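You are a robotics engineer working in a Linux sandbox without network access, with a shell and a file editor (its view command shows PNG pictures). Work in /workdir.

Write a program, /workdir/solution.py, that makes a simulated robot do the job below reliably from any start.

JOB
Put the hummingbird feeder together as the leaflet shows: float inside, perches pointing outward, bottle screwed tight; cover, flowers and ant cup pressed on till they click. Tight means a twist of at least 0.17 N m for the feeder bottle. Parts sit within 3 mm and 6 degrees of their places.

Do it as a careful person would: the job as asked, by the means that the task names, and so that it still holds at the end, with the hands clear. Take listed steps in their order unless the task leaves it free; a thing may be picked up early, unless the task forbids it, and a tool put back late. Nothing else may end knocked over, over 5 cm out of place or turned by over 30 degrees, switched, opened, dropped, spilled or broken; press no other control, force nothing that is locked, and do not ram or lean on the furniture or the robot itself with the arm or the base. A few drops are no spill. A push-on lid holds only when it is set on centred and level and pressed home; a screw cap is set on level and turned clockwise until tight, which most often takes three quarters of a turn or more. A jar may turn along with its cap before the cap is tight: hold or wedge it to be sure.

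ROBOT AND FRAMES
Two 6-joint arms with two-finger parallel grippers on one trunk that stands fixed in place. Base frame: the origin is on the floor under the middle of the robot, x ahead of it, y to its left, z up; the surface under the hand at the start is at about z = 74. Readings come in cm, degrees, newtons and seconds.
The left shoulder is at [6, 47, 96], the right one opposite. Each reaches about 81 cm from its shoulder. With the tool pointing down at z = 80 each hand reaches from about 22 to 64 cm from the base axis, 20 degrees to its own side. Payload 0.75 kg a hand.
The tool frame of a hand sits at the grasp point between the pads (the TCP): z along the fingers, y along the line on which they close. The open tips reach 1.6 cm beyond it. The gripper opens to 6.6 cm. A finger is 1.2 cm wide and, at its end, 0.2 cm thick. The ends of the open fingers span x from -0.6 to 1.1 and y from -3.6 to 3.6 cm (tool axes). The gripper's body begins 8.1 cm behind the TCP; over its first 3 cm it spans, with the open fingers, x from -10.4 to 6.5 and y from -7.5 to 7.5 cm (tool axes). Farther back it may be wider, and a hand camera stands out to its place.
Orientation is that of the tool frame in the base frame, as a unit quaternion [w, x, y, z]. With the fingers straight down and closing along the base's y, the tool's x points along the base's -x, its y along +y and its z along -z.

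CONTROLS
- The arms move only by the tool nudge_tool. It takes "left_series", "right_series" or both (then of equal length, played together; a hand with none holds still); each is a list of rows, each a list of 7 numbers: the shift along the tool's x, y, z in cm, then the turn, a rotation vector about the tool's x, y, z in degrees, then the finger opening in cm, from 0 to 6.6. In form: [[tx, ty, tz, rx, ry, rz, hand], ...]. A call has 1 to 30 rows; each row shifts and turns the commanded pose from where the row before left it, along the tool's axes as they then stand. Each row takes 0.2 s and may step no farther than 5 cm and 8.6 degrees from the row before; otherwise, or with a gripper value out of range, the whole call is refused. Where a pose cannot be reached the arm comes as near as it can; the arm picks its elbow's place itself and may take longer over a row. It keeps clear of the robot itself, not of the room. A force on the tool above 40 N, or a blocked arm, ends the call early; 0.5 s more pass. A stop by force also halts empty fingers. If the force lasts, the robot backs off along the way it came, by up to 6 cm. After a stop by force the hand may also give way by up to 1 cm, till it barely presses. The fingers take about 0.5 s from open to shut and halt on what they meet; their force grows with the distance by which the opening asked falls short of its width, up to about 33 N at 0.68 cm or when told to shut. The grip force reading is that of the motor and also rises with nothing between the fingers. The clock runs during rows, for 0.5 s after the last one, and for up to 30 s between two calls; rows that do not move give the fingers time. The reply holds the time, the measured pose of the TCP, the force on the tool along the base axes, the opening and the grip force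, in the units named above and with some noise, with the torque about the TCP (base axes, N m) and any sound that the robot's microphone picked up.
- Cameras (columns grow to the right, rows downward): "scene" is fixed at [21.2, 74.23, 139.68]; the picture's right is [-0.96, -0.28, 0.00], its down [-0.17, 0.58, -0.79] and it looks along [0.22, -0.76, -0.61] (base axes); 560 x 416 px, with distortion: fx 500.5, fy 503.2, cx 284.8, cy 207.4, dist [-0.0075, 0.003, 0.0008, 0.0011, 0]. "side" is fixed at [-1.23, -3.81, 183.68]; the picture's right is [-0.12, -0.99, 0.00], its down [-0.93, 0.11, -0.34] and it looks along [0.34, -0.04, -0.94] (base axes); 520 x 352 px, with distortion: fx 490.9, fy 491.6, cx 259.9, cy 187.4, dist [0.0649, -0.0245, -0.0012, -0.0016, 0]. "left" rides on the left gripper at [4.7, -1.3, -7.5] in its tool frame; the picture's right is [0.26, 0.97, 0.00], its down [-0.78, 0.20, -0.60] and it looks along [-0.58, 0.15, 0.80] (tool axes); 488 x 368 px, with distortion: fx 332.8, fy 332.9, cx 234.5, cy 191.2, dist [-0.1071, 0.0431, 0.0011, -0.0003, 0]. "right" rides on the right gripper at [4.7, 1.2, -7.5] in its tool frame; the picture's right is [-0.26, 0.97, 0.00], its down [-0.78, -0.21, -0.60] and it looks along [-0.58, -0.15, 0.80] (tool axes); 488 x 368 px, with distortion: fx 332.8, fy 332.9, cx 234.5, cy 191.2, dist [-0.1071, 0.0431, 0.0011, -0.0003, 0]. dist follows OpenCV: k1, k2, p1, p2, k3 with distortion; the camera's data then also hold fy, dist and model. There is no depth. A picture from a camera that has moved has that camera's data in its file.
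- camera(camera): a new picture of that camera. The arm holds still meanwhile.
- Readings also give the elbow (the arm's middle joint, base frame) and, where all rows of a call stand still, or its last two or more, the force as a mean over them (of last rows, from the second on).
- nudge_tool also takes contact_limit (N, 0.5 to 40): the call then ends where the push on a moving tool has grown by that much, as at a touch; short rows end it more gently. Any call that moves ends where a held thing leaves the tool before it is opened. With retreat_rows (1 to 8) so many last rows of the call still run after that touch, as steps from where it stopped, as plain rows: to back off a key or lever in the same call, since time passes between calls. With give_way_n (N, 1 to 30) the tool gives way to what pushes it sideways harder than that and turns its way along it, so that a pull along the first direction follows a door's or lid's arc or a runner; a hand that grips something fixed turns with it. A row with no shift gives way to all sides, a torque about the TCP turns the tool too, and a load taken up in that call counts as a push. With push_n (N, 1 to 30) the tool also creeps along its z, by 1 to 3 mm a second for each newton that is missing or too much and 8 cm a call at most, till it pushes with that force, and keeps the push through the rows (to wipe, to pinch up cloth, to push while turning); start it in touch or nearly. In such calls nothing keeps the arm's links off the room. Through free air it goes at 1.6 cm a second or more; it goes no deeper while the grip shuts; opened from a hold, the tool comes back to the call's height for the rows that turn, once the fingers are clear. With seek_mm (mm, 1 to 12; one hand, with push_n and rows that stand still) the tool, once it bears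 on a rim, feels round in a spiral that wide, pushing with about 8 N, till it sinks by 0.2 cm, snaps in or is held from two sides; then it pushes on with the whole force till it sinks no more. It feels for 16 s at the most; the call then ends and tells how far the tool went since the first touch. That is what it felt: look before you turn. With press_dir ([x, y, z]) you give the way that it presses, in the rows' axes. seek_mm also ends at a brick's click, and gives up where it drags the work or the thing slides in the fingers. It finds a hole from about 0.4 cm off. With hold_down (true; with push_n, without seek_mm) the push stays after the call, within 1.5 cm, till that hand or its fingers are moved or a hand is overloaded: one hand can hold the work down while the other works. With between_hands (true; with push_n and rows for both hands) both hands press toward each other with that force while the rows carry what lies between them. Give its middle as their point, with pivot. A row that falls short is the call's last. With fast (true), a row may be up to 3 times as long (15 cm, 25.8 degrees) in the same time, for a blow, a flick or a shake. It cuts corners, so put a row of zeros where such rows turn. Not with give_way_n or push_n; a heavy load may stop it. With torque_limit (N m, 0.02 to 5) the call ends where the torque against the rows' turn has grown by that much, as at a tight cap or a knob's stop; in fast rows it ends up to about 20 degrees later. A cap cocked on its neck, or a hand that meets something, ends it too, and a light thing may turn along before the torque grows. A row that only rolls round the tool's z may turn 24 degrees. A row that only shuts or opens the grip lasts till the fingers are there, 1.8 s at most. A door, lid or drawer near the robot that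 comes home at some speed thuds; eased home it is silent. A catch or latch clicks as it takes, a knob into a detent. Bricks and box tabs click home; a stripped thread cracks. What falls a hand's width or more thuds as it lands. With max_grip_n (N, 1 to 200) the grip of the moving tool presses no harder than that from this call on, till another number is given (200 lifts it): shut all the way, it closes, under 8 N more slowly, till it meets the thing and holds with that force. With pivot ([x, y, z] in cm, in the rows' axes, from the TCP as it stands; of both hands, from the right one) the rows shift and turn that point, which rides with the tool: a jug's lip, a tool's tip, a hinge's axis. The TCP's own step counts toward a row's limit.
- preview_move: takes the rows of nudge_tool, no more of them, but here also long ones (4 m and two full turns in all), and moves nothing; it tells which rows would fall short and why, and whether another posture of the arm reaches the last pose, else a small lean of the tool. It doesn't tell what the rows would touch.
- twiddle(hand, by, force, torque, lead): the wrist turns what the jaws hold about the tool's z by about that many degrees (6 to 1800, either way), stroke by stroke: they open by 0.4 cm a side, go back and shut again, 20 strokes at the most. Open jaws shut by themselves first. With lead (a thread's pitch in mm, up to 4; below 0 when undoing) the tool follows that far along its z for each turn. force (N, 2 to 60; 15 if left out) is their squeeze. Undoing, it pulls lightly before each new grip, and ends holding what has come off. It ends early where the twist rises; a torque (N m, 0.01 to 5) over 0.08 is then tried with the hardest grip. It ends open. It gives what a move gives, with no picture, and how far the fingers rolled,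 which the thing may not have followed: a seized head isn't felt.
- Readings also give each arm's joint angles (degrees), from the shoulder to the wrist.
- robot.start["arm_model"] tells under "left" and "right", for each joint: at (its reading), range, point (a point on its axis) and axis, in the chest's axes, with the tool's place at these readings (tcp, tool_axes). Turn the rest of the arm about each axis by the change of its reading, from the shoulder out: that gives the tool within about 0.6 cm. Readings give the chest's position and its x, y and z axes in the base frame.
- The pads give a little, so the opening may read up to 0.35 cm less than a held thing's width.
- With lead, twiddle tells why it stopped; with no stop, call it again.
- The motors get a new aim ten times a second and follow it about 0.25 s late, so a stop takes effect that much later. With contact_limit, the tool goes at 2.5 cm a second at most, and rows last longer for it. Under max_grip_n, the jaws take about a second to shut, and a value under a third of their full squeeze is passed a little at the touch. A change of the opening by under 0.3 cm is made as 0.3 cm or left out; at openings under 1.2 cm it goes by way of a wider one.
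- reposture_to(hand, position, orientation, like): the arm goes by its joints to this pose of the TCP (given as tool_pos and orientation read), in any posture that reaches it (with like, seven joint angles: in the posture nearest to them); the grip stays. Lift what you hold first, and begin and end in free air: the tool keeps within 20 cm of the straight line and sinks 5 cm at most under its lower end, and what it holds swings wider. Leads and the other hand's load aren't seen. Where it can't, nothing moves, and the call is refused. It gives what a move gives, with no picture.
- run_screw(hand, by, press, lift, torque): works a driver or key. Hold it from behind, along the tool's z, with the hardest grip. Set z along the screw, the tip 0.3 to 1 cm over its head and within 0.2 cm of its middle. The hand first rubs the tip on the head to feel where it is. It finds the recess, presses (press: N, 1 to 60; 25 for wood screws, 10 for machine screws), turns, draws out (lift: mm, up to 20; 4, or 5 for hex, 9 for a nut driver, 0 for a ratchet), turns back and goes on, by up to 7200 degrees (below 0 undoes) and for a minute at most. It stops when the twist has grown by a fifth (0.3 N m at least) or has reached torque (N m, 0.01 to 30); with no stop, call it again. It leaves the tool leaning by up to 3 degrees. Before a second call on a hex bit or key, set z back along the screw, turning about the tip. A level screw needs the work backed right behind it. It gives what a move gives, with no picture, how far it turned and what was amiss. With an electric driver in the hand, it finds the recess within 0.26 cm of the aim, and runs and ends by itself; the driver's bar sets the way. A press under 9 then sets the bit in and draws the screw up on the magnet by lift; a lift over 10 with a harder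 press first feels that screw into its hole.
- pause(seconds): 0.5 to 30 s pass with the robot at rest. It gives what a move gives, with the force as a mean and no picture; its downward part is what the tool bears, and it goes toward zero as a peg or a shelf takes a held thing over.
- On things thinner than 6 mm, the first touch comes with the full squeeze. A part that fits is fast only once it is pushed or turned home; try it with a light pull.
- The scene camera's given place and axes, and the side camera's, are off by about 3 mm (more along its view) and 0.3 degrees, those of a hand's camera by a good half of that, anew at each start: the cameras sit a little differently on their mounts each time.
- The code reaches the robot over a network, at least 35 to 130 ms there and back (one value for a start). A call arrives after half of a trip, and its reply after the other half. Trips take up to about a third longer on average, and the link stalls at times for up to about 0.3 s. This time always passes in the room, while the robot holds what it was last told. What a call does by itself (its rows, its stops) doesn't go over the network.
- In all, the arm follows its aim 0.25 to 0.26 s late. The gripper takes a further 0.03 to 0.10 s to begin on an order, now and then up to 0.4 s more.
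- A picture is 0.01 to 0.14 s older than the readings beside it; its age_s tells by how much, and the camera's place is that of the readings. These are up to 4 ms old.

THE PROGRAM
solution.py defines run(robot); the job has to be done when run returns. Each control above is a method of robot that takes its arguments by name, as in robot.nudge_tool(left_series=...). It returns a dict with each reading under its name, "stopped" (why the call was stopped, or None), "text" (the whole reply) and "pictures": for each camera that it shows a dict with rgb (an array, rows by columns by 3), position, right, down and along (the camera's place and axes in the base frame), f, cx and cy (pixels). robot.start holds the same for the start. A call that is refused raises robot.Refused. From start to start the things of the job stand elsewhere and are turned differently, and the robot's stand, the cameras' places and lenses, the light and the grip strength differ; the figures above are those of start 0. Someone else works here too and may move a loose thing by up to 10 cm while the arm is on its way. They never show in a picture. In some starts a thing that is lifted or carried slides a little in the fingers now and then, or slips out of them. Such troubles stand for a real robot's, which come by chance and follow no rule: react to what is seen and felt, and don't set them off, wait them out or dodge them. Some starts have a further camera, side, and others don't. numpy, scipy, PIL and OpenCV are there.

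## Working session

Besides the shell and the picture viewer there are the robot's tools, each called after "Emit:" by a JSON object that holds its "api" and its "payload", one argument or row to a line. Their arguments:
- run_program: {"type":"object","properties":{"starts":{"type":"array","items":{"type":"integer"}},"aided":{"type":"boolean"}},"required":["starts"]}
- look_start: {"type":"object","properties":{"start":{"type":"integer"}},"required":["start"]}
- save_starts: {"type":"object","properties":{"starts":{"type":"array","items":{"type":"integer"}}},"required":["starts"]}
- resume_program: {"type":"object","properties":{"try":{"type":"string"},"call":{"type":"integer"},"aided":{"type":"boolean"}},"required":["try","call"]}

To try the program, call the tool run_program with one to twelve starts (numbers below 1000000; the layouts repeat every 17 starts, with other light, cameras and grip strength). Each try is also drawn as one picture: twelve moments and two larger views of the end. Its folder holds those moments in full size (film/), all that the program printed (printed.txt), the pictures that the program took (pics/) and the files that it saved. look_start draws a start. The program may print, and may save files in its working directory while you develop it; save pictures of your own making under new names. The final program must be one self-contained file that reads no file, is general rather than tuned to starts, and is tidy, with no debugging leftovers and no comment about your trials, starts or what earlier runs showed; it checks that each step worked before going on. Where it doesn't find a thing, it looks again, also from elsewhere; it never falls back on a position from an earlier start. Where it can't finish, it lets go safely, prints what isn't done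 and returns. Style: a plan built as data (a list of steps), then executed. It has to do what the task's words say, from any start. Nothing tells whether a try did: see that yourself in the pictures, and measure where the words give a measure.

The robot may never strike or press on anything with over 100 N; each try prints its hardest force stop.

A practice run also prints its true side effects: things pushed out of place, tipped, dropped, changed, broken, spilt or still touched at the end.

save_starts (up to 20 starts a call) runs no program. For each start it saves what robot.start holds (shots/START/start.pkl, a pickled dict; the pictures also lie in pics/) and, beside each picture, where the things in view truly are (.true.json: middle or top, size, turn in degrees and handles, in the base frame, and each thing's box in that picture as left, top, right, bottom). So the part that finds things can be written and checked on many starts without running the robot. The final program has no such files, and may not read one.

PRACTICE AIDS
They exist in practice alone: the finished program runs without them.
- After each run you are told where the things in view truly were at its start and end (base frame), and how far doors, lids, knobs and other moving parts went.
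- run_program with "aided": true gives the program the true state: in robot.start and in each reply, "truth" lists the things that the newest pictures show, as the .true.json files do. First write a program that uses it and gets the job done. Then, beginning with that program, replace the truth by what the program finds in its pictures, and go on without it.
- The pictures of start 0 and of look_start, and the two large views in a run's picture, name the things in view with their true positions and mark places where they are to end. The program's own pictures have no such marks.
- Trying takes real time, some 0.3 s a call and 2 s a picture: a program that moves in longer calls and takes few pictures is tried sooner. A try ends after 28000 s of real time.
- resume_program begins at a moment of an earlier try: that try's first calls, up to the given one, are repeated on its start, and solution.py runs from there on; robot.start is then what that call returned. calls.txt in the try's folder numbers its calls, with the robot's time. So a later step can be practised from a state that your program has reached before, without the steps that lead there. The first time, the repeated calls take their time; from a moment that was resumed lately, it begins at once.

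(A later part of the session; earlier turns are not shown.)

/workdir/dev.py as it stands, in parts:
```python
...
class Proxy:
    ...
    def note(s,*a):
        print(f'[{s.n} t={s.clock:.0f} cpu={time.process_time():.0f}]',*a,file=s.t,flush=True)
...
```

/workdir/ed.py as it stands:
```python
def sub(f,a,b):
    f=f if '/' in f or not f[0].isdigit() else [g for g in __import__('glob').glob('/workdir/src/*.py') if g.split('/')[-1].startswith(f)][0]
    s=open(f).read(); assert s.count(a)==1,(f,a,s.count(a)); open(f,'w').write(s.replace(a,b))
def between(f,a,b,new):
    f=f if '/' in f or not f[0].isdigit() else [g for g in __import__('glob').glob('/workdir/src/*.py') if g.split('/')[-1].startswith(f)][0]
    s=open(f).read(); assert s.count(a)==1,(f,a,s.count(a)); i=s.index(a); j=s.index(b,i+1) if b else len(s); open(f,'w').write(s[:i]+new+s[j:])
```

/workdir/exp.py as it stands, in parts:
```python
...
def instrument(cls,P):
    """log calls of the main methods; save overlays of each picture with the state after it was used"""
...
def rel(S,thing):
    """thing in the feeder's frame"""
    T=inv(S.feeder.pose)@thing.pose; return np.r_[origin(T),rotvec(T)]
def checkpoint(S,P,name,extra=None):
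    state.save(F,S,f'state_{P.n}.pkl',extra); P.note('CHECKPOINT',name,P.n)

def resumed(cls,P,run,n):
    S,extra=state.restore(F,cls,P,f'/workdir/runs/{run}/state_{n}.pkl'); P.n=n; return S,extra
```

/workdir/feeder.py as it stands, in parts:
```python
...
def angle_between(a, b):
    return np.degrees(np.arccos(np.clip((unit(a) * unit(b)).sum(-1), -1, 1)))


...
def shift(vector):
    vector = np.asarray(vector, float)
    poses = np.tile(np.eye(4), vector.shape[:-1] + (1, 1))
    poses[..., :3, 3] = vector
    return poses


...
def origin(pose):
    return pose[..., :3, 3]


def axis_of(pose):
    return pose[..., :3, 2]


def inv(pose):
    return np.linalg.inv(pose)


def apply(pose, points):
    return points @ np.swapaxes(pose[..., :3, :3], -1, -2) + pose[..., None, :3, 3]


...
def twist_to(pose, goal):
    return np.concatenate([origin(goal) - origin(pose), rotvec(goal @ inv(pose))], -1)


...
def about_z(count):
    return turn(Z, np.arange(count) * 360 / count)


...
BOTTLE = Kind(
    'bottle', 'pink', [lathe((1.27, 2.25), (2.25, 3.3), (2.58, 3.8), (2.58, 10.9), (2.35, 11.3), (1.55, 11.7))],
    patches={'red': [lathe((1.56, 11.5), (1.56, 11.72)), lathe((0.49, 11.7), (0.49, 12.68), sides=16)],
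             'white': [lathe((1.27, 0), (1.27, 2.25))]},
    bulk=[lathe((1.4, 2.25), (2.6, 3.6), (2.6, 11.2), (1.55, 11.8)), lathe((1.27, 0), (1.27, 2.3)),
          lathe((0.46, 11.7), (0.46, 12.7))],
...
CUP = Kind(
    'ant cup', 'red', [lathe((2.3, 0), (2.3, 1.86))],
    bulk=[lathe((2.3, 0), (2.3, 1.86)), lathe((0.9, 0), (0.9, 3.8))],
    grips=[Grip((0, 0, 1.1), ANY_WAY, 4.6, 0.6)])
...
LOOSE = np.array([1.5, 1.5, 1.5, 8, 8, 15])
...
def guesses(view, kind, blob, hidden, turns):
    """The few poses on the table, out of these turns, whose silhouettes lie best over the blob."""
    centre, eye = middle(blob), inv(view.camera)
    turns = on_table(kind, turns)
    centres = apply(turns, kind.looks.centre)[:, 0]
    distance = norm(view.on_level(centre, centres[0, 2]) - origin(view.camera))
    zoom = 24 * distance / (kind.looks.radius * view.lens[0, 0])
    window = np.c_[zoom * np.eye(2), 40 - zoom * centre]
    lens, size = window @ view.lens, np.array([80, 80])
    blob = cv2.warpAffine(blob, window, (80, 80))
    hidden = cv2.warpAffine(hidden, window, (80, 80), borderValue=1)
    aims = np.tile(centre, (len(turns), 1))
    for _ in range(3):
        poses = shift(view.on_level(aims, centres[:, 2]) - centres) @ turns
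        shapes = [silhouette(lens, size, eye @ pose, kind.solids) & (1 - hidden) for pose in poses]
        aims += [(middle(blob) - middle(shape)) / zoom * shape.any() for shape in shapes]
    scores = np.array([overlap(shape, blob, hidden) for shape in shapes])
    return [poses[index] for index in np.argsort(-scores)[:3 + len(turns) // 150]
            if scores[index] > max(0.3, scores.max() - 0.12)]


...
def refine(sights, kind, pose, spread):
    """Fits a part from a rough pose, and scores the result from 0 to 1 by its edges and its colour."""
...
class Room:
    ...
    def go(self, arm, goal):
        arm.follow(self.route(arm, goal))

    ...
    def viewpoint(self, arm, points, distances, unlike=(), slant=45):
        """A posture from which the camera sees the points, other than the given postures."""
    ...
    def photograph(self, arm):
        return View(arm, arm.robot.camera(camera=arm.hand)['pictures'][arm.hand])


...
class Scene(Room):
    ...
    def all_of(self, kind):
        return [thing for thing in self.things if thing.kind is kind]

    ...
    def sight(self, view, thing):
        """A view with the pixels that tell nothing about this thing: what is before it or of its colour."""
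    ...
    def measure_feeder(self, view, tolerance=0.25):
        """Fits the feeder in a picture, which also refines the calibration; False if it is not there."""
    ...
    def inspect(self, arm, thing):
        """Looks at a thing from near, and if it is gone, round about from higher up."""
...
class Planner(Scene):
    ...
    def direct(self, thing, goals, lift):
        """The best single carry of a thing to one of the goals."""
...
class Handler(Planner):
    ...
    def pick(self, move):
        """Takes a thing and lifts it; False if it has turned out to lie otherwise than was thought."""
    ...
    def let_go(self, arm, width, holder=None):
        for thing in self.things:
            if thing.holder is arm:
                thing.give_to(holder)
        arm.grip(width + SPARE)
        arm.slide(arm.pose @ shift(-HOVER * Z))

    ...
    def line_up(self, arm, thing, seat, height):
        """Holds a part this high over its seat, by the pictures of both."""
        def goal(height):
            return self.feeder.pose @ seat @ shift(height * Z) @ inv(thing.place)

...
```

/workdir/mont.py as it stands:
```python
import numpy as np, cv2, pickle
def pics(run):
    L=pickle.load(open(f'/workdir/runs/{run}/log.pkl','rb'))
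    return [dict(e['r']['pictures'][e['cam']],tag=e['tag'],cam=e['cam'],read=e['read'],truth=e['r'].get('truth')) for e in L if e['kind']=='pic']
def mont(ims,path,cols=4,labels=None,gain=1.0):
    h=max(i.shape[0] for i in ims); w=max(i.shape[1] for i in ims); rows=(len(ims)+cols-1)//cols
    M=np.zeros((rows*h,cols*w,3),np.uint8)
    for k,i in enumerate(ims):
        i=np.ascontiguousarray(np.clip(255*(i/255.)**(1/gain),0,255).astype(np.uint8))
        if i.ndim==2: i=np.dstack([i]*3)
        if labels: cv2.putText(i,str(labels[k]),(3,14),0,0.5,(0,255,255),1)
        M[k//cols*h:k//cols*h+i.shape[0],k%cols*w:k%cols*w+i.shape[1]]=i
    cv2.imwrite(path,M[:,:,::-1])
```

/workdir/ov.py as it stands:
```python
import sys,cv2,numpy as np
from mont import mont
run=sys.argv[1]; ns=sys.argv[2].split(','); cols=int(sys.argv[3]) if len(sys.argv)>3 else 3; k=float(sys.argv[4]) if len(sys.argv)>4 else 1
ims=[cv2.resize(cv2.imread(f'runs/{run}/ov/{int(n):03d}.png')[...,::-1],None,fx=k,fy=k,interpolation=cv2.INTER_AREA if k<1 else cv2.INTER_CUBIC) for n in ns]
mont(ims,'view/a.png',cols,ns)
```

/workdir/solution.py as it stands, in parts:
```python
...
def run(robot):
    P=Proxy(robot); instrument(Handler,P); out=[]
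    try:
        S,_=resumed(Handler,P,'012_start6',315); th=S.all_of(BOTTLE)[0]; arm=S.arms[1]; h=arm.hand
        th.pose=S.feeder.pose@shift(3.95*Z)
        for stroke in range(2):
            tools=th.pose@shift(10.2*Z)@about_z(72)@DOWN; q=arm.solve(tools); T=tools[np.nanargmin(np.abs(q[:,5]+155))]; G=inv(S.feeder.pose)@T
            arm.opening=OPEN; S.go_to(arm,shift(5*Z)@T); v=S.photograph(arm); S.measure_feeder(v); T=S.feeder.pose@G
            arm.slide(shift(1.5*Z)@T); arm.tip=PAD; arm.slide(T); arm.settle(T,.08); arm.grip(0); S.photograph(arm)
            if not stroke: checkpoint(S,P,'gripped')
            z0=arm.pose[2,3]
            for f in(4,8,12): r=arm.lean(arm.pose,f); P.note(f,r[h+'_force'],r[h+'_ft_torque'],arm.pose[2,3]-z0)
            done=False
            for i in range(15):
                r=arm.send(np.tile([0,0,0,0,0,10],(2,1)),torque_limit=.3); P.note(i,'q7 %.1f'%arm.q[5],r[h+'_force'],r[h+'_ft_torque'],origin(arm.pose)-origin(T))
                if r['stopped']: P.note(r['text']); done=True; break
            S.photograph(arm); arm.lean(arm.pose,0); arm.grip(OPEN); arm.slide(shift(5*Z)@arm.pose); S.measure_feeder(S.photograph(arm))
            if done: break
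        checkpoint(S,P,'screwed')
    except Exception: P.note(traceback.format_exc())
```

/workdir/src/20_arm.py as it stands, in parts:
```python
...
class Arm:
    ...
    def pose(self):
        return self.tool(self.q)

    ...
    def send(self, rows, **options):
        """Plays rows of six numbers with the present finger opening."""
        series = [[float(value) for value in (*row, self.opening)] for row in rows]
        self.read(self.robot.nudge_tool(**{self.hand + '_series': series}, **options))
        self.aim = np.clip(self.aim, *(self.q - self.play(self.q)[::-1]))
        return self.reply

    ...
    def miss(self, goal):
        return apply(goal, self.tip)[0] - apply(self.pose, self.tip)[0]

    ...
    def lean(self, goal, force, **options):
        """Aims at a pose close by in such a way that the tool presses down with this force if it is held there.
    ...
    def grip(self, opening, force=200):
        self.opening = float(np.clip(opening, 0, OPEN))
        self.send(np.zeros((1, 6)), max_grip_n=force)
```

```bash
cd /workdir && grep -v "send right 2 {'torque_limit': 0.3}.*{}$" runs/013_start6/log.txt | cut -c1-250; ls runs/013_start6/ov
```

```text
[317 t=439 cpu=1] measure_feeder feeder False [0. 0. 0. 0. 0. 0.] share 0.99 pts 68
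[320 t=443 cpu=1]   send right 1 {'max_grip_n': 200} gap 5.04 F [1.4, 0.6, 7.8] T [-0.13, 0.11, 0.04] {}
[321 t=443 cpu=1] CHECKPOINT gripped 321
[322 t=444 cpu=1] 4 [-1.5, -3.2, 6.5] [-0.02, 0.04, 0.03] 0.008790778075990602
[323 t=445 cpu=1] 8 [-1.5, -3.5, 12.0] [-0.06, 0.01, 0.01] 0.00878625666777566
[324 t=446 cpu=1] 12 [-3.0, -6.5, 17.4] [0.09, 0.08, -0.03] 0.008275648831869375
[325 t=447 cpu=1] 0 q7 -134.9 [-3.1, -5.1, 17.3] [0.07, -0.04, 0.06] [ 0.02  0.02 -0.06]
[326 t=448 cpu=1] 1 q7 -114.8 [-3.0, -4.5, 16.3] [0.03, -0.03, 0.07] [ 0.02  0.03 -0.07]
[327 t=449 cpu=1] 2 q7 -94.5 [-0.4, -1.8, 18.3] [-0.17, 0.16, 0.02] [ 0.01  0.03 -0.09]
[328 t=450 cpu=1] 3 q7 -74.7 [-0.4, -2.0, 18.6] [-0.29, 0.31, 0.06] [-0.    0.03 -0.09]
[329 t=451 cpu=1] 4 q7 -54.8 [-2.2, -3.5, 16.7] [-0.1, 0.31, 0.02] [ 0.01  0.05 -0.1 ]
[330 t=452 cpu=1] 5 q7 -34.7 [-0.3, -2.2, 15.9] [-0.21, 0.6, 0.03] [ 0.01  0.04 -0.12]
[331 t=453 cpu=1] 6 q7 -14.9 [1.2, -0.3, 17.5] [-0.13, 0.61, 0.04] [ 0.02  0.04 -0.14]
[332 t=454 cpu=1] 7 q7 5.1 [0.9, -1.5, 16.2] [0.08, 0.31, 0.03] [ 0.04  0.05 -0.16]
[333 t=455 cpu=1] 8 q7 25.4 [0.1, -1.3, 18.3] [-0.08, 0.34, 0.05] [ 0.06  0.04 -0.17]
[334 t=456 cpu=1] 9 q7 45.1 [0.5, -1.2, 16.7] [0.06, 0.16, 0.04] [ 0.07  0.03 -0.19]
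[335 t=457 cpu=1] 10 q7 65.1 [-2.3, -3.3, 14.7] [0.26, -0.02, 0.07] [ 0.08  0.03 -0.2 ]
[336 t=458 cpu=1] 11 q7 85.2 [-1.6, -3.6, 14.6] [0.25, -0.04, 0.04] [ 0.09  0.01 -0.22]
[337 t=459 cpu=1] 12 q7 105.3 [-2.1, -3.7, 15.2] [0.16, 0.01, 0.04] [ 0.08  0.   -0.24]
[338 t=460 cpu=1] 13 q7 125.1 [-0.1, -2.4, 16.2] [-0.03, 0.25, 0.03] [ 0.07 -0.01 -0.25]
[339 t=461 cpu=1] 14 q7 145.2 [-2.7, -5.0, 15.4] [0.01, 0.37, 0.04] [ 0.05 -0.01 -0.27]
[344 t=465 cpu=1] measure_feeder feeder False [0. 0. 0. 0. 0. 0.] share 0.99 pts 66
[347 t=474 cpu=1] measure_feeder feeder False [0. 0. 0. 0. 0. 0.] share 1.00 pts 64
[356 t=483 cpu=1]   send right 1 {'max_grip_n': 200} gap 5.04 F [-1.6, -3.0, 0.9] T [0.08, 0.17, 0.04] {}
[358 t=484 cpu=1] 4 [-1.8, -3.5, 5.5] [-0.14, 0.18, 0.06] 0.009989502273711537
[359 t=485 cpu=1] 8 [-4.0, -6.6, 10.3] [0.16, 0.11, 0.04] 0.010691123158551363
[360 t=486 cpu=1] 12 [-4.4, -7.0, 16.1] [0.43, 0.07, 0.04] 0.00823486390950734
[361 t=487 cpu=1] 0 q7 -135.3 [-1.5, -5.5, 16.4] [-0.22, 0.02, 0.03] [0.08 0.1  0.05]
[362 t=488 cpu=1] 1 q7 -114.9 [-0.7, -2.1, 17.9] [-0.49, 0.31, 0.04] [0.08 0.11 0.02]
[363 t=489 cpu=1] 2 q7 -94.9 [0.8, -1.3, 18.2] [-0.45, 0.19, 0.07] [0.07 0.1  0.01]
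[364 t=490 cpu=1] 3 q7 -75.1 [-0.1, -1.4, 18.7] [-0.5, 0.34, 0.08] [ 0.08  0.1  -0.01]
[365 t=491 cpu=1] 4 q7 -55.1 [-0.4, -1.6, 16.5] [-0.34, 0.15, 0.03] [ 0.09  0.11 -0.03]
[366 t=492 cpu=1] 5 q7 -35.1 [-0.4, -1.0, 17.3] [-0.32, 0.11, 0.05] [ 0.08  0.13 -0.04]
[367 t=493 cpu=1] 6 q7 -15.0 [-2.2, -2.9, 14.9] [0.03, -0.21, 0.07] [ 0.09  0.13 -0.05]
[368 t=494 cpu=1] 7 q7 5.0 [-3.0, -3.7, 15.6] [-0.3, -0.45, 0.06] [ 0.11  0.12 -0.06]
[369 t=495 cpu=1] 8 q7 24.9 [-2.5, -3.8, 15.2] [-0.45, -0.34, 0.04] [ 0.11  0.11 -0.08]
[370 t=496 cpu=1] 9 q7 45.0 [-1.8, -1.8, 12.8] [-0.39, -0.29, 0.06] [ 0.13  0.11 -0.1 ]
[371 t=497 cpu=1] 10 q7 64.9 [-2.0, -3.4, 13.7] [-0.29, -0.18, 0.03] [ 0.12  0.1  -0.11]
[372 t=498 cpu=1] 11 q7 85.1 [-1.4, -2.4, 13.1] [-0.41, -0.01, 0.05] [ 0.11  0.09 -0.14]
[373 t=499 cpu=1] 12 q7 105.1 [0.6, -0.1, 14.4] [-0.43, 0.21, 0.06] [ 0.1   0.09 -0.16]
[374 t=500 cpu=1] 13 q7 124.9 [-1.7, -2.8, 14.2] [-0.33, 0.19, 0.09] [ 0.07  0.08 -0.16]
[375 t=501 cpu=1] 14 q7 145.0 [-2.0, -2.9, 13.8] [-0.22, 0.07, 0.03] [ 0.07  0.1  -0.18]
[380 t=504 cpu=1] measure_feeder feeder False [0. 0. 0. 0. 0. 0.] share 1.00 pts 66
[380 t=504 cpu=1] CHECKPOINT screwed 380
317.png
321.png
340.png
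344.png
347.png
357.png
376.png
380.png
```

```bash
cd /workdir && python - <<'P'
from ed import *
sub('solution.py',"'012_start6',315","'013_start6',380")
sub('solution.py',"shift(3.95*Z)","shift(3.45*Z)")
sub('solution.py',"range(2)","range(3)")
sub('solution.py',"P.note(r['text']); done=True; break","""done=True; checkpoint(S,P,'tight'); r=arm.send(np.zeros((3,6))); P.note('rest',r[h+'_ft_torque'],arm.q[5]); break""")
P
```

```text
(no output)
```

Emit:
{"api": "resume_program", "payload": {
  "try": "013_start6",
  "call": 380
}}

```text
start 6: the program ran to its end; ended at 562 s after 47 calls; force stops 0; side effects: none; picture: runs/014_start6/film.png
truly, at the start (base frame, cm): feeder base middle [35.4, -2.6, 75.3], turned -44.0 degrees; feeder float middle [28.2, 24.0, 74.9], turned -13.0 degrees; feeder perch middle [57.5, -25.1, 74.5], turned 6.0 degrees; feeder perch middle [33.6, -45.9, 74.5], turned -98.0 degrees; feeder perch middle [26.7, -18.7, 74.5], turned 174.0 degrees; feeder perch middle [25.7, -40.5, 74.5], turned -120.0 degrees; feeder cover middle [34.7, 36.8, 75.5], turned -164.0 degrees; feeder flower middle [46.2, 37.9, 75.2], turned 45.0 degrees; feeder flower middle [37.6, 14.0, 75.2], turned -71.0 degrees; feeder flower middle [51.7, 11.7, 75.2], turned -112.0 degrees; feeder flower middle [51.8, 3.9, 75.2], turned 110.0 degrees; feeder bottle middle [62.3, -37.2, 76.6], turned -41.0 degrees; ant cup middle [63.9, -27.1, 75.9], turned -175.0 degrees; perch block middle [33.5, -28.0, 74.9], turned -90.0 degrees; bottle block middle [47.5, -21.0, 74.9], turned -90.0 degrees; flower block middle [48.5, 24.0, 74.8], turned -90.0 degrees
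truly, at the end (base frame, cm): feeder base middle [35.6, -2.3, 75.3], turned -48.0 degrees; feeder perch middle [41.7, -8.9, 75.8], turned -48.0 degrees; feeder perch middle [33.6, -45.9, 74.5], turned -98.0 degrees; feeder perch middle [29.6, 4.4, 75.8], turned 132.0 degrees; feeder perch middle [25.7, -40.5, 74.5], turned -120.0 degrees; feeder cover middle [35.6, -2.3, 77.5], turned -47.0 degrees; feeder flower middle [46.2, 37.9, 75.2], turned 45.0 degrees; feeder flower middle [32.8, 0.9, 77.5], turned 25.0 degrees; feeder flower middle [51.7, 11.7, 75.2], turned -112.0 degrees; feeder flower middle [38.5, -5.4, 77.5], turned 114.0 degrees; feeder bottle middle [35.6, -2.3, 83.5], turned -31.0 degrees; ant cup middle [63.9, -27.1, 75.9], turned -175.0 degrees; bottle block middle [47.5, -21.0, 74.9], turned -90.0 degrees; feeder leaflet middle [65.2, 1.9, 87.3], turned -90.0 degrees; perch block middle [33.5, -28.0, 74.9], turned -90.0 degrees; flower block middle [48.5, 24.0, 74.8], turned -90.0 degrees
```

```bash
cd /workdir && grep -v "send right 2 {'torque_limit': 0.3}.*{}$" runs/014_start6/log.txt | cut -c1-350; ls runs/014_start6/ov
```

```text
[383 t=513 cpu=1] measure_feeder feeder False [0. 0. 0. 0. 0. 0.] share 1.00 pts 68
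[386 t=517 cpu=1]   send right 1 {'max_grip_n': 200} gap 5.06 F [-0.2, 0.9, 5.9] T [-0.37, -0.16, 0.02] {}
[387 t=517 cpu=1] CHECKPOINT gripped 387
[388 t=518 cpu=1] 4 [-2.2, -3.1, 7.7] [-0.13, -0.12, 0.02] -2.6825101429039933e-06
[389 t=520 cpu=1] 8 [-2.2, -2.9, 13.1] [-0.12, -0.15, 0.03] -0.0019128039027123123
[390 t=520 cpu=1] 12 [-4.0, -6.2, 16.6] [0.16, -0.15, 0.05] -0.0031248275221571475
[391 t=521 cpu=1] 0 q7 -134.7 [-4.4, -5.9, 15.5] [0.38, -0.11, 0.07] [-0.01  0.06 -0.08]
[392 t=522 cpu=1] 1 q7 -114.9 [-0.8, -1.9, 17.2] [0.01, 0.18, 0.02] [-0.02  0.1  -0.09]
[393 t=523 cpu=1] 2 q7 -94.9 [-1.6, -2.6, 15.1] [0.08, 0.05, 0.07] [-0.03  0.16 -0.12]
[394 t=524 cpu=1] 3 q7 -75.1 [-2.2, -2.6, 15.1] [0.07, 0.02, 0.03] [ 0.    0.2  -0.14]
[395 t=525 cpu=1] 4 q7 -55.0 [0.4, 0.1, 15.7] [-0.18, 0.29, 0.04] [ 0.05  0.23 -0.17]
[396 t=526 cpu=1] 5 q7 -34.9 [0.7, 0.4, 14.0] [-0.14, 0.18, 0.04] [ 0.09  0.22 -0.18]
[397 t=527 cpu=1] 6 q7 -15.0 [2.4, 1.7, 13.4] [-0.04, 0.08, 0.03] [ 0.12  0.21 -0.19]
[398 t=528 cpu=1] 7 q7 5.0 [1.0, 1.3, 16.9] [-0.22, 0.21, 0.05] [ 0.17  0.17 -0.23]
[399 t=529 cpu=1] 8 q7 24.8 [2.1, 1.7, 14.5] [0.04, -0.04, 0.04] [ 0.21  0.14 -0.25]
[400 t=530 cpu=1] 9 q7 45.0 [-0.9, -2.1, 13.8] [0.04, -0.08, 0.03] [ 0.23  0.15 -0.26]
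[401 t=531 cpu=1] 10 q7 64.8 [0.3, -2.1, 13.9] [0.14, -0.09, 0.05] [ 0.24  0.11 -0.28]
[402 t=532 cpu=1] 11 q7 85.0 [-2.6, -4.5, 13.1] [0.6, -0.33, 0.07] [ 0.24  0.07 -0.29]
[403 t=533 cpu=1] 12 q7 104.8 [-2.4, -4.3, 12.5] [0.6, -0.4, 0.05] [ 0.15  0.11 -0.3 ]
[404 t=534 cpu=1] 13 q7 124.4 [-2.1, -1.9, 11.7] [0.41, -0.45, 0.1] [ 0.    0.21 -0.32]
[405 t=535 cpu=1] 14 q7 143.4 [-1.3, -1.3, 12.9] [0.26, -0.31, 0.32] [-0.03  0.24 -0.34]
[410 t=539 cpu=1] measure_feeder feeder False [0. 0. 0. 0. 0. 0.] share 0.99 pts 67
[413 t=548 cpu=1] measure_feeder feeder False [0. 0. 0. 0. 0. 0.] share 0.87 pts 65
[416 t=552 cpu=1]   send right 1 {'max_grip_n': 200} gap 5.02 F [1.5, 2.1, 8.8] T [-0.28, 0.14, -0.03] {}
[418 t=553 cpu=1] 4 [-2.4, -3.8, 6.3] [0.08, 0.04, -0.01] 0.009993061716386364
[419 t=554 cpu=1] 8 [-2.6, -3.8, 11.4] [0.27, -0.2, -0.01] 0.01003059549542229
[420 t=555 cpu=1] 12 [-3.9, -5.2, 16.5] [0.28, -0.14, -0.03] 0.010027669284127683
[421 t=556 cpu=1]   send right 2 {'torque_limit': 0.3} gap 5.02 F [-0.8, -2.1, -1.8] T [0.11, -0.03, -0.08] {'stopped': 'stopped in row 2 (right hand): the torque grew by the amount asked; the commanded pose is now the measured one', 'stopped in row 2 (right hand)': 'the torque grew by the amount asked; the commanded pose is now the measured one'}
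[421 t=556 cpu=1] 0 q7 -148.2 [-0.8, -2.1, -1.8] [0.11, -0.03, -0.08] [-0.04  0.16 -0.09]
[421 t=556 cpu=1] CHECKPOINT tight 421
[422 t=558 cpu=1] rest [0.15, 0.0, -0.04] -148.303341317188
[427 t=561 cpu=1] measure_feeder feeder False [0. 0. 0. 0. 0. 0.] share 0.25 pts 74
[427 t=561 cpu=1] CHECKPOINT screwed 427
383.png
387.png
406.png
410.png
413.png
417.png
423.png
427.png
```

```bash
cd /workdir
cat > solution.py <<'E'
import sys; sys.path.insert(0,'/workdir')
from exp import *
def run(robot):
    P=Proxy(robot); instrument(Handler,P); out=[]
    try:
        S,_=resumed(Handler,P,'014_start6',427); bt=S.all_of(BOTTLE)[0]; bt.place=shift(3.18*Z); S.inspect(S.arms[1],S.feeder)
        def fetch(th,seats,spins,lift):
            for _ in range(4):
                goals=(S.feeder.pose@seats[:,None]@about_z(spins)).reshape(-1,4,4)
                m=S.direct(th,goals,lift); seat=inv(S.feeder.pose)@m.goal
                P.note('MOVE',th.kind.name,m.cost,m.arm.hand,angle_between(axis_of(th.pose@m.grasp),-Z),angle_between(axis_of(m.goal@m.grasp),-Z))
                if S.pick(m): return m,seat
        th=S.all_of(CUP)[0]; m,st=fetch(th,shift(14.9*Z)[None],24,4); arm=m.arm
        S.line_up(arm,th,st,1.0); P.note('entry',rel(S,th)[:3]-origin(st)); checkpoint(S,P,'entry',(m,st))
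        home=S.feeder.pose@st@inv(th.place); f=0
        for i in range(25):
            h=-arm.miss(home)[2]
            r=arm.lean(shift((h-.2)*Z)@home,f); P.note(f,-arm.miss(home),twist_to(home,arm.pose)[3:],r[arm.hand+'_force'])
            if h+arm.miss(home)[2]<.06: f+=3
            if r.get('heard') or f>27: break
        arm.lean(arm.pose,0); S.photograph(arm)
        S.let_go(arm,m.grip.width,S.feeder); v=S.photograph(arm); S.measure_feeder(v)
        th.pose=refine([S.sight(v,th)],th.kind,th.pose,LOOSE).pose; P.note('seen',twist_to(S.feeder.pose@st,th.pose)); checkpoint(S,P,'set')
        for i in range(2):
            S.go(arm,S.viewpoint(arm,np.vstack([apply(bt.pose,BOTTLE.bulk.points),apply(th.pose,CUP.bulk.points)]),(25,30),arm.q[None],slant=70)); v=S.photograph(arm); S.measure_feeder(v)
    except Exception: P.note(traceback.format_exc())
E
```

```text
(no output)
```

Emit:
{"api": "resume_program", "payload": {
  "try": "014_start6",
  "call": 427
}}

```text
start 6: the program ran to its end; ended at 624 s after 45 calls; force stops 0; side effects: none; picture: runs/015_start6/film.png
truly, at the start (base frame, cm): feeder base middle [35.4, -2.6, 75.3], turned -44.0 degrees; feeder float middle [28.2, 24.0, 74.9], turned -13.0 degrees; feeder perch middle [57.5, -25.1, 74.5], turned 6.0 degrees; feeder perch middle [33.6, -45.9, 74.5], turned -98.0 degrees; feeder perch middle [26.7, -18.7, 74.5], turned 174.0 degrees; feeder perch middle [25.7, -40.5, 74.5], turned -120.0 degrees; feeder cover middle [34.7, 36.8, 75.5], turned -164.0 degrees; feeder flower middle [46.2, 37.9, 75.2], turned 45.0 degrees; feeder flower middle [37.6, 14.0, 75.2], turned -71.0 degrees; feeder flower middle [51.7, 11.7, 75.2], turned -112.0 degrees; feeder flower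 middle [51.8, 3.9, 75.2], turned 110.0 degrees; feeder bottle middle [62.3, -37.2, 76.6], turned -41.0 degrees; ant cup middle [63.9, -27.1, 75.9], turned -175.0 degrees; perch block middle [33.5, -28.0, 74.9], turned -90.0 degrees; bottle block middle [47.5, -21.0, 74.9], turned -90.0 degrees; flower block middle [48.5, 24.0, 74.8], turned -90.0 degrees
truly, at the end (base frame, cm): feeder base middle [35.6, -2.2, 75.3], turned -48.0 degrees; feeder perch middle [41.7, -8.8, 75.8], turned -48.0 degrees; feeder perch middle [33.6, -45.9, 74.5], turned -98.0 degrees; feeder perch middle [29.6, 4.4, 75.8], turned 132.0 degrees; feeder perch middle [25.7, -40.5, 74.5], turned -120.0 degrees; feeder cover middle [35.6, -2.2, 77.5], turned -47.0 degrees; feeder flower middle [46.2, 37.9, 75.2], turned 45.0 degrees; feeder flower middle [32.8, 1.0, 77.5], turned 25.0 degrees; feeder flower middle [51.7, 11.7, 75.2], turned -112.0 degrees; feeder flower middle [38.5, -5.3, 77.5], turned 114.0 degrees; feeder bottle middle [35.6, -2.2, 83.5], turned -31.0 degrees; ant cup middle [35.6, -2.2, 90.8], turned -127.0 degrees; perch block middle [33.5, -28.0, 74.9], turned -90.0 degrees; bottle block middle [47.5, -21.0, 74.9], turned -90.0 degrees; flower block middle [48.5, 24.0, 74.8], turned -90.0 degrees
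```

```bash
cd /workdir && cat runs/015_start6/log.txt | cut -c1-250; python ov.py 015_start6 $(ls runs/015_start6/ov | sed 's/.png//' | tail -9 | paste -sd,) 3
```

```text
[429 t=564 cpu=1] measure_feeder feeder True [ 0.08  0.16 -0.04 -0.02 -0.16 -4.79] share 0.88 pts 230
[429 t=564 cpu=2] MOVE ant cup 2.127670374669792 right 14.999418416234112 15.016448591748869
[432 t=577 cpu=2] locate ant cup True [-0.16  0.13 -0.03 -0.41 -0.23  0.04] share 1.00 pts 148
[435 t=581 cpu=2]   send right 1 {'max_grip_n': 200} gap 4.42 F [-2.8, -1.0, 2.1] T [-0.01, -0.07, 0.02] {}
[437 t=582 cpu=2] measure_held ant cup True [ 0.14  0.06  0.01  0.43  0.14 -0.99] share 0.99 pts 151
[439 t=586 cpu=3] measure_held ant cup True [ 0.01 -0.04 -0.05 -2.38 -1.19  0.17] share 0.98 pts 88
[439 t=586 cpu=3] measure_feeder feeder False [ 0.  0.  0.  0.  0. -0.] share 0.95 pts 71
[441 t=591 cpu=3] measure_feeder feeder True [-0.04 -0.06  0.02  0.1   0.01 -0.11] share 0.80 pts 106
[443 t=595 cpu=3] measure_held ant cup True [-0.02  0.03  0.02  2.21  1.8   0.19] share 0.97 pts 93
[443 t=595 cpu=3] measure_feeder feeder True [ 0.02  0.04 -0.05 -0.01 -0.03  0.08] share 0.95 pts 129
[446 t=598 cpu=4] measure_feeder feeder True [-0.01 -0.03  0.02 -0.01  0.02 -0.07] share 0.94 pts 121
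[446 t=598 cpu=4] measure_held ant cup True [ 0.04 -0.05 -0.03 -1.84 -1.27  0.85] share 1.00 pts 74
[452 t=603 cpu=4] entry [-0.07  0.07  1.07]
[452 t=603 cpu=4] CHECKPOINT entry 452
[453 t=604 cpu=4] 0 [ 0.15 -0.01  1.14] [ 0.48  0.02 -0.51] [-0.6, -1.1, 0.4]
[454 t=605 cpu=4] 3 [ 0.14 -0.03  1.09] [ 0.41  0.09 -0.41] [0.1, -0.1, 1.1]
[455 t=606 cpu=4] 6 [ 0.02 -0.14  0.73] [-0.1   0.4  -0.44] [-1.1, -0.4, 2.4]
[456 t=607 cpu=4] 6 [-0.03 -0.14  0.15] [-0.53  0.8  -0.47] [-2.1, -1.7, -0.1]
[457 t=608 cpu=4] 6 [0.07 0.04 0.05] [-0.03  0.32 -0.5 ] [-1.7, -2.3, 14.6]
[458 t=609 cpu=4] 6 [0.07 0.04 0.05] [-0.03  0.29 -0.34] [-1.8, -2.1, 13.3]
[459 t=610 cpu=4] 9 [0.07 0.06 0.05] [ 0.14  0.14 -0.37] [-1.2, -2.4, 14.6]
[460 t=611 cpu=4] 12 [0.06 0.06 0.05] [ 0.29  0.32 -0.52] [-0.3, -0.9, 17.2]
[461 t=612 cpu=4] 15 [0.05 0.05 0.04] [ 0.21  0.4  -0.5 ] [-1.3, -2.9, 16.0]
[462 t=613 cpu=4] 18 [0.05 0.06 0.04] [ 0.28  0.67 -0.63] [-0.6, -2.0, 17.7]
[463 t=614 cpu=4]   send right 2 {} gap 4.42 F [-3.0, -4.5, 21.7] T [0.0, 0.17, -0.05] {'heard': 'snap'}
[463 t=614 cpu=4] 21 [ 0.05  0.03 -0.06] [ 0.11  0.69 -0.78] [-3.0, -4.5, 21.7]
[468 t=618 cpu=4] measure_feeder feeder True [ 0.02  0.07  0.04  0.03 -0.03  0.04] share 0.94 pts 189
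[468 t=618 cpu=4] seen [ 0.04  0.02 -0.07  0.1   0.7  -0.87]
[468 t=618 cpu=4] CHECKPOINT set 468
[470 t=621 cpu=4] measure_feeder feeder True [ 0.08  0.06 -0.04 -0.01  0.06  0.01] share 0.87 pts 125
[472 t=624 cpu=5] measure_feeder feeder True [-0.11 -0.03 -0.01 -0.06 -0.05  0.07] share 0.79 pts 143
```

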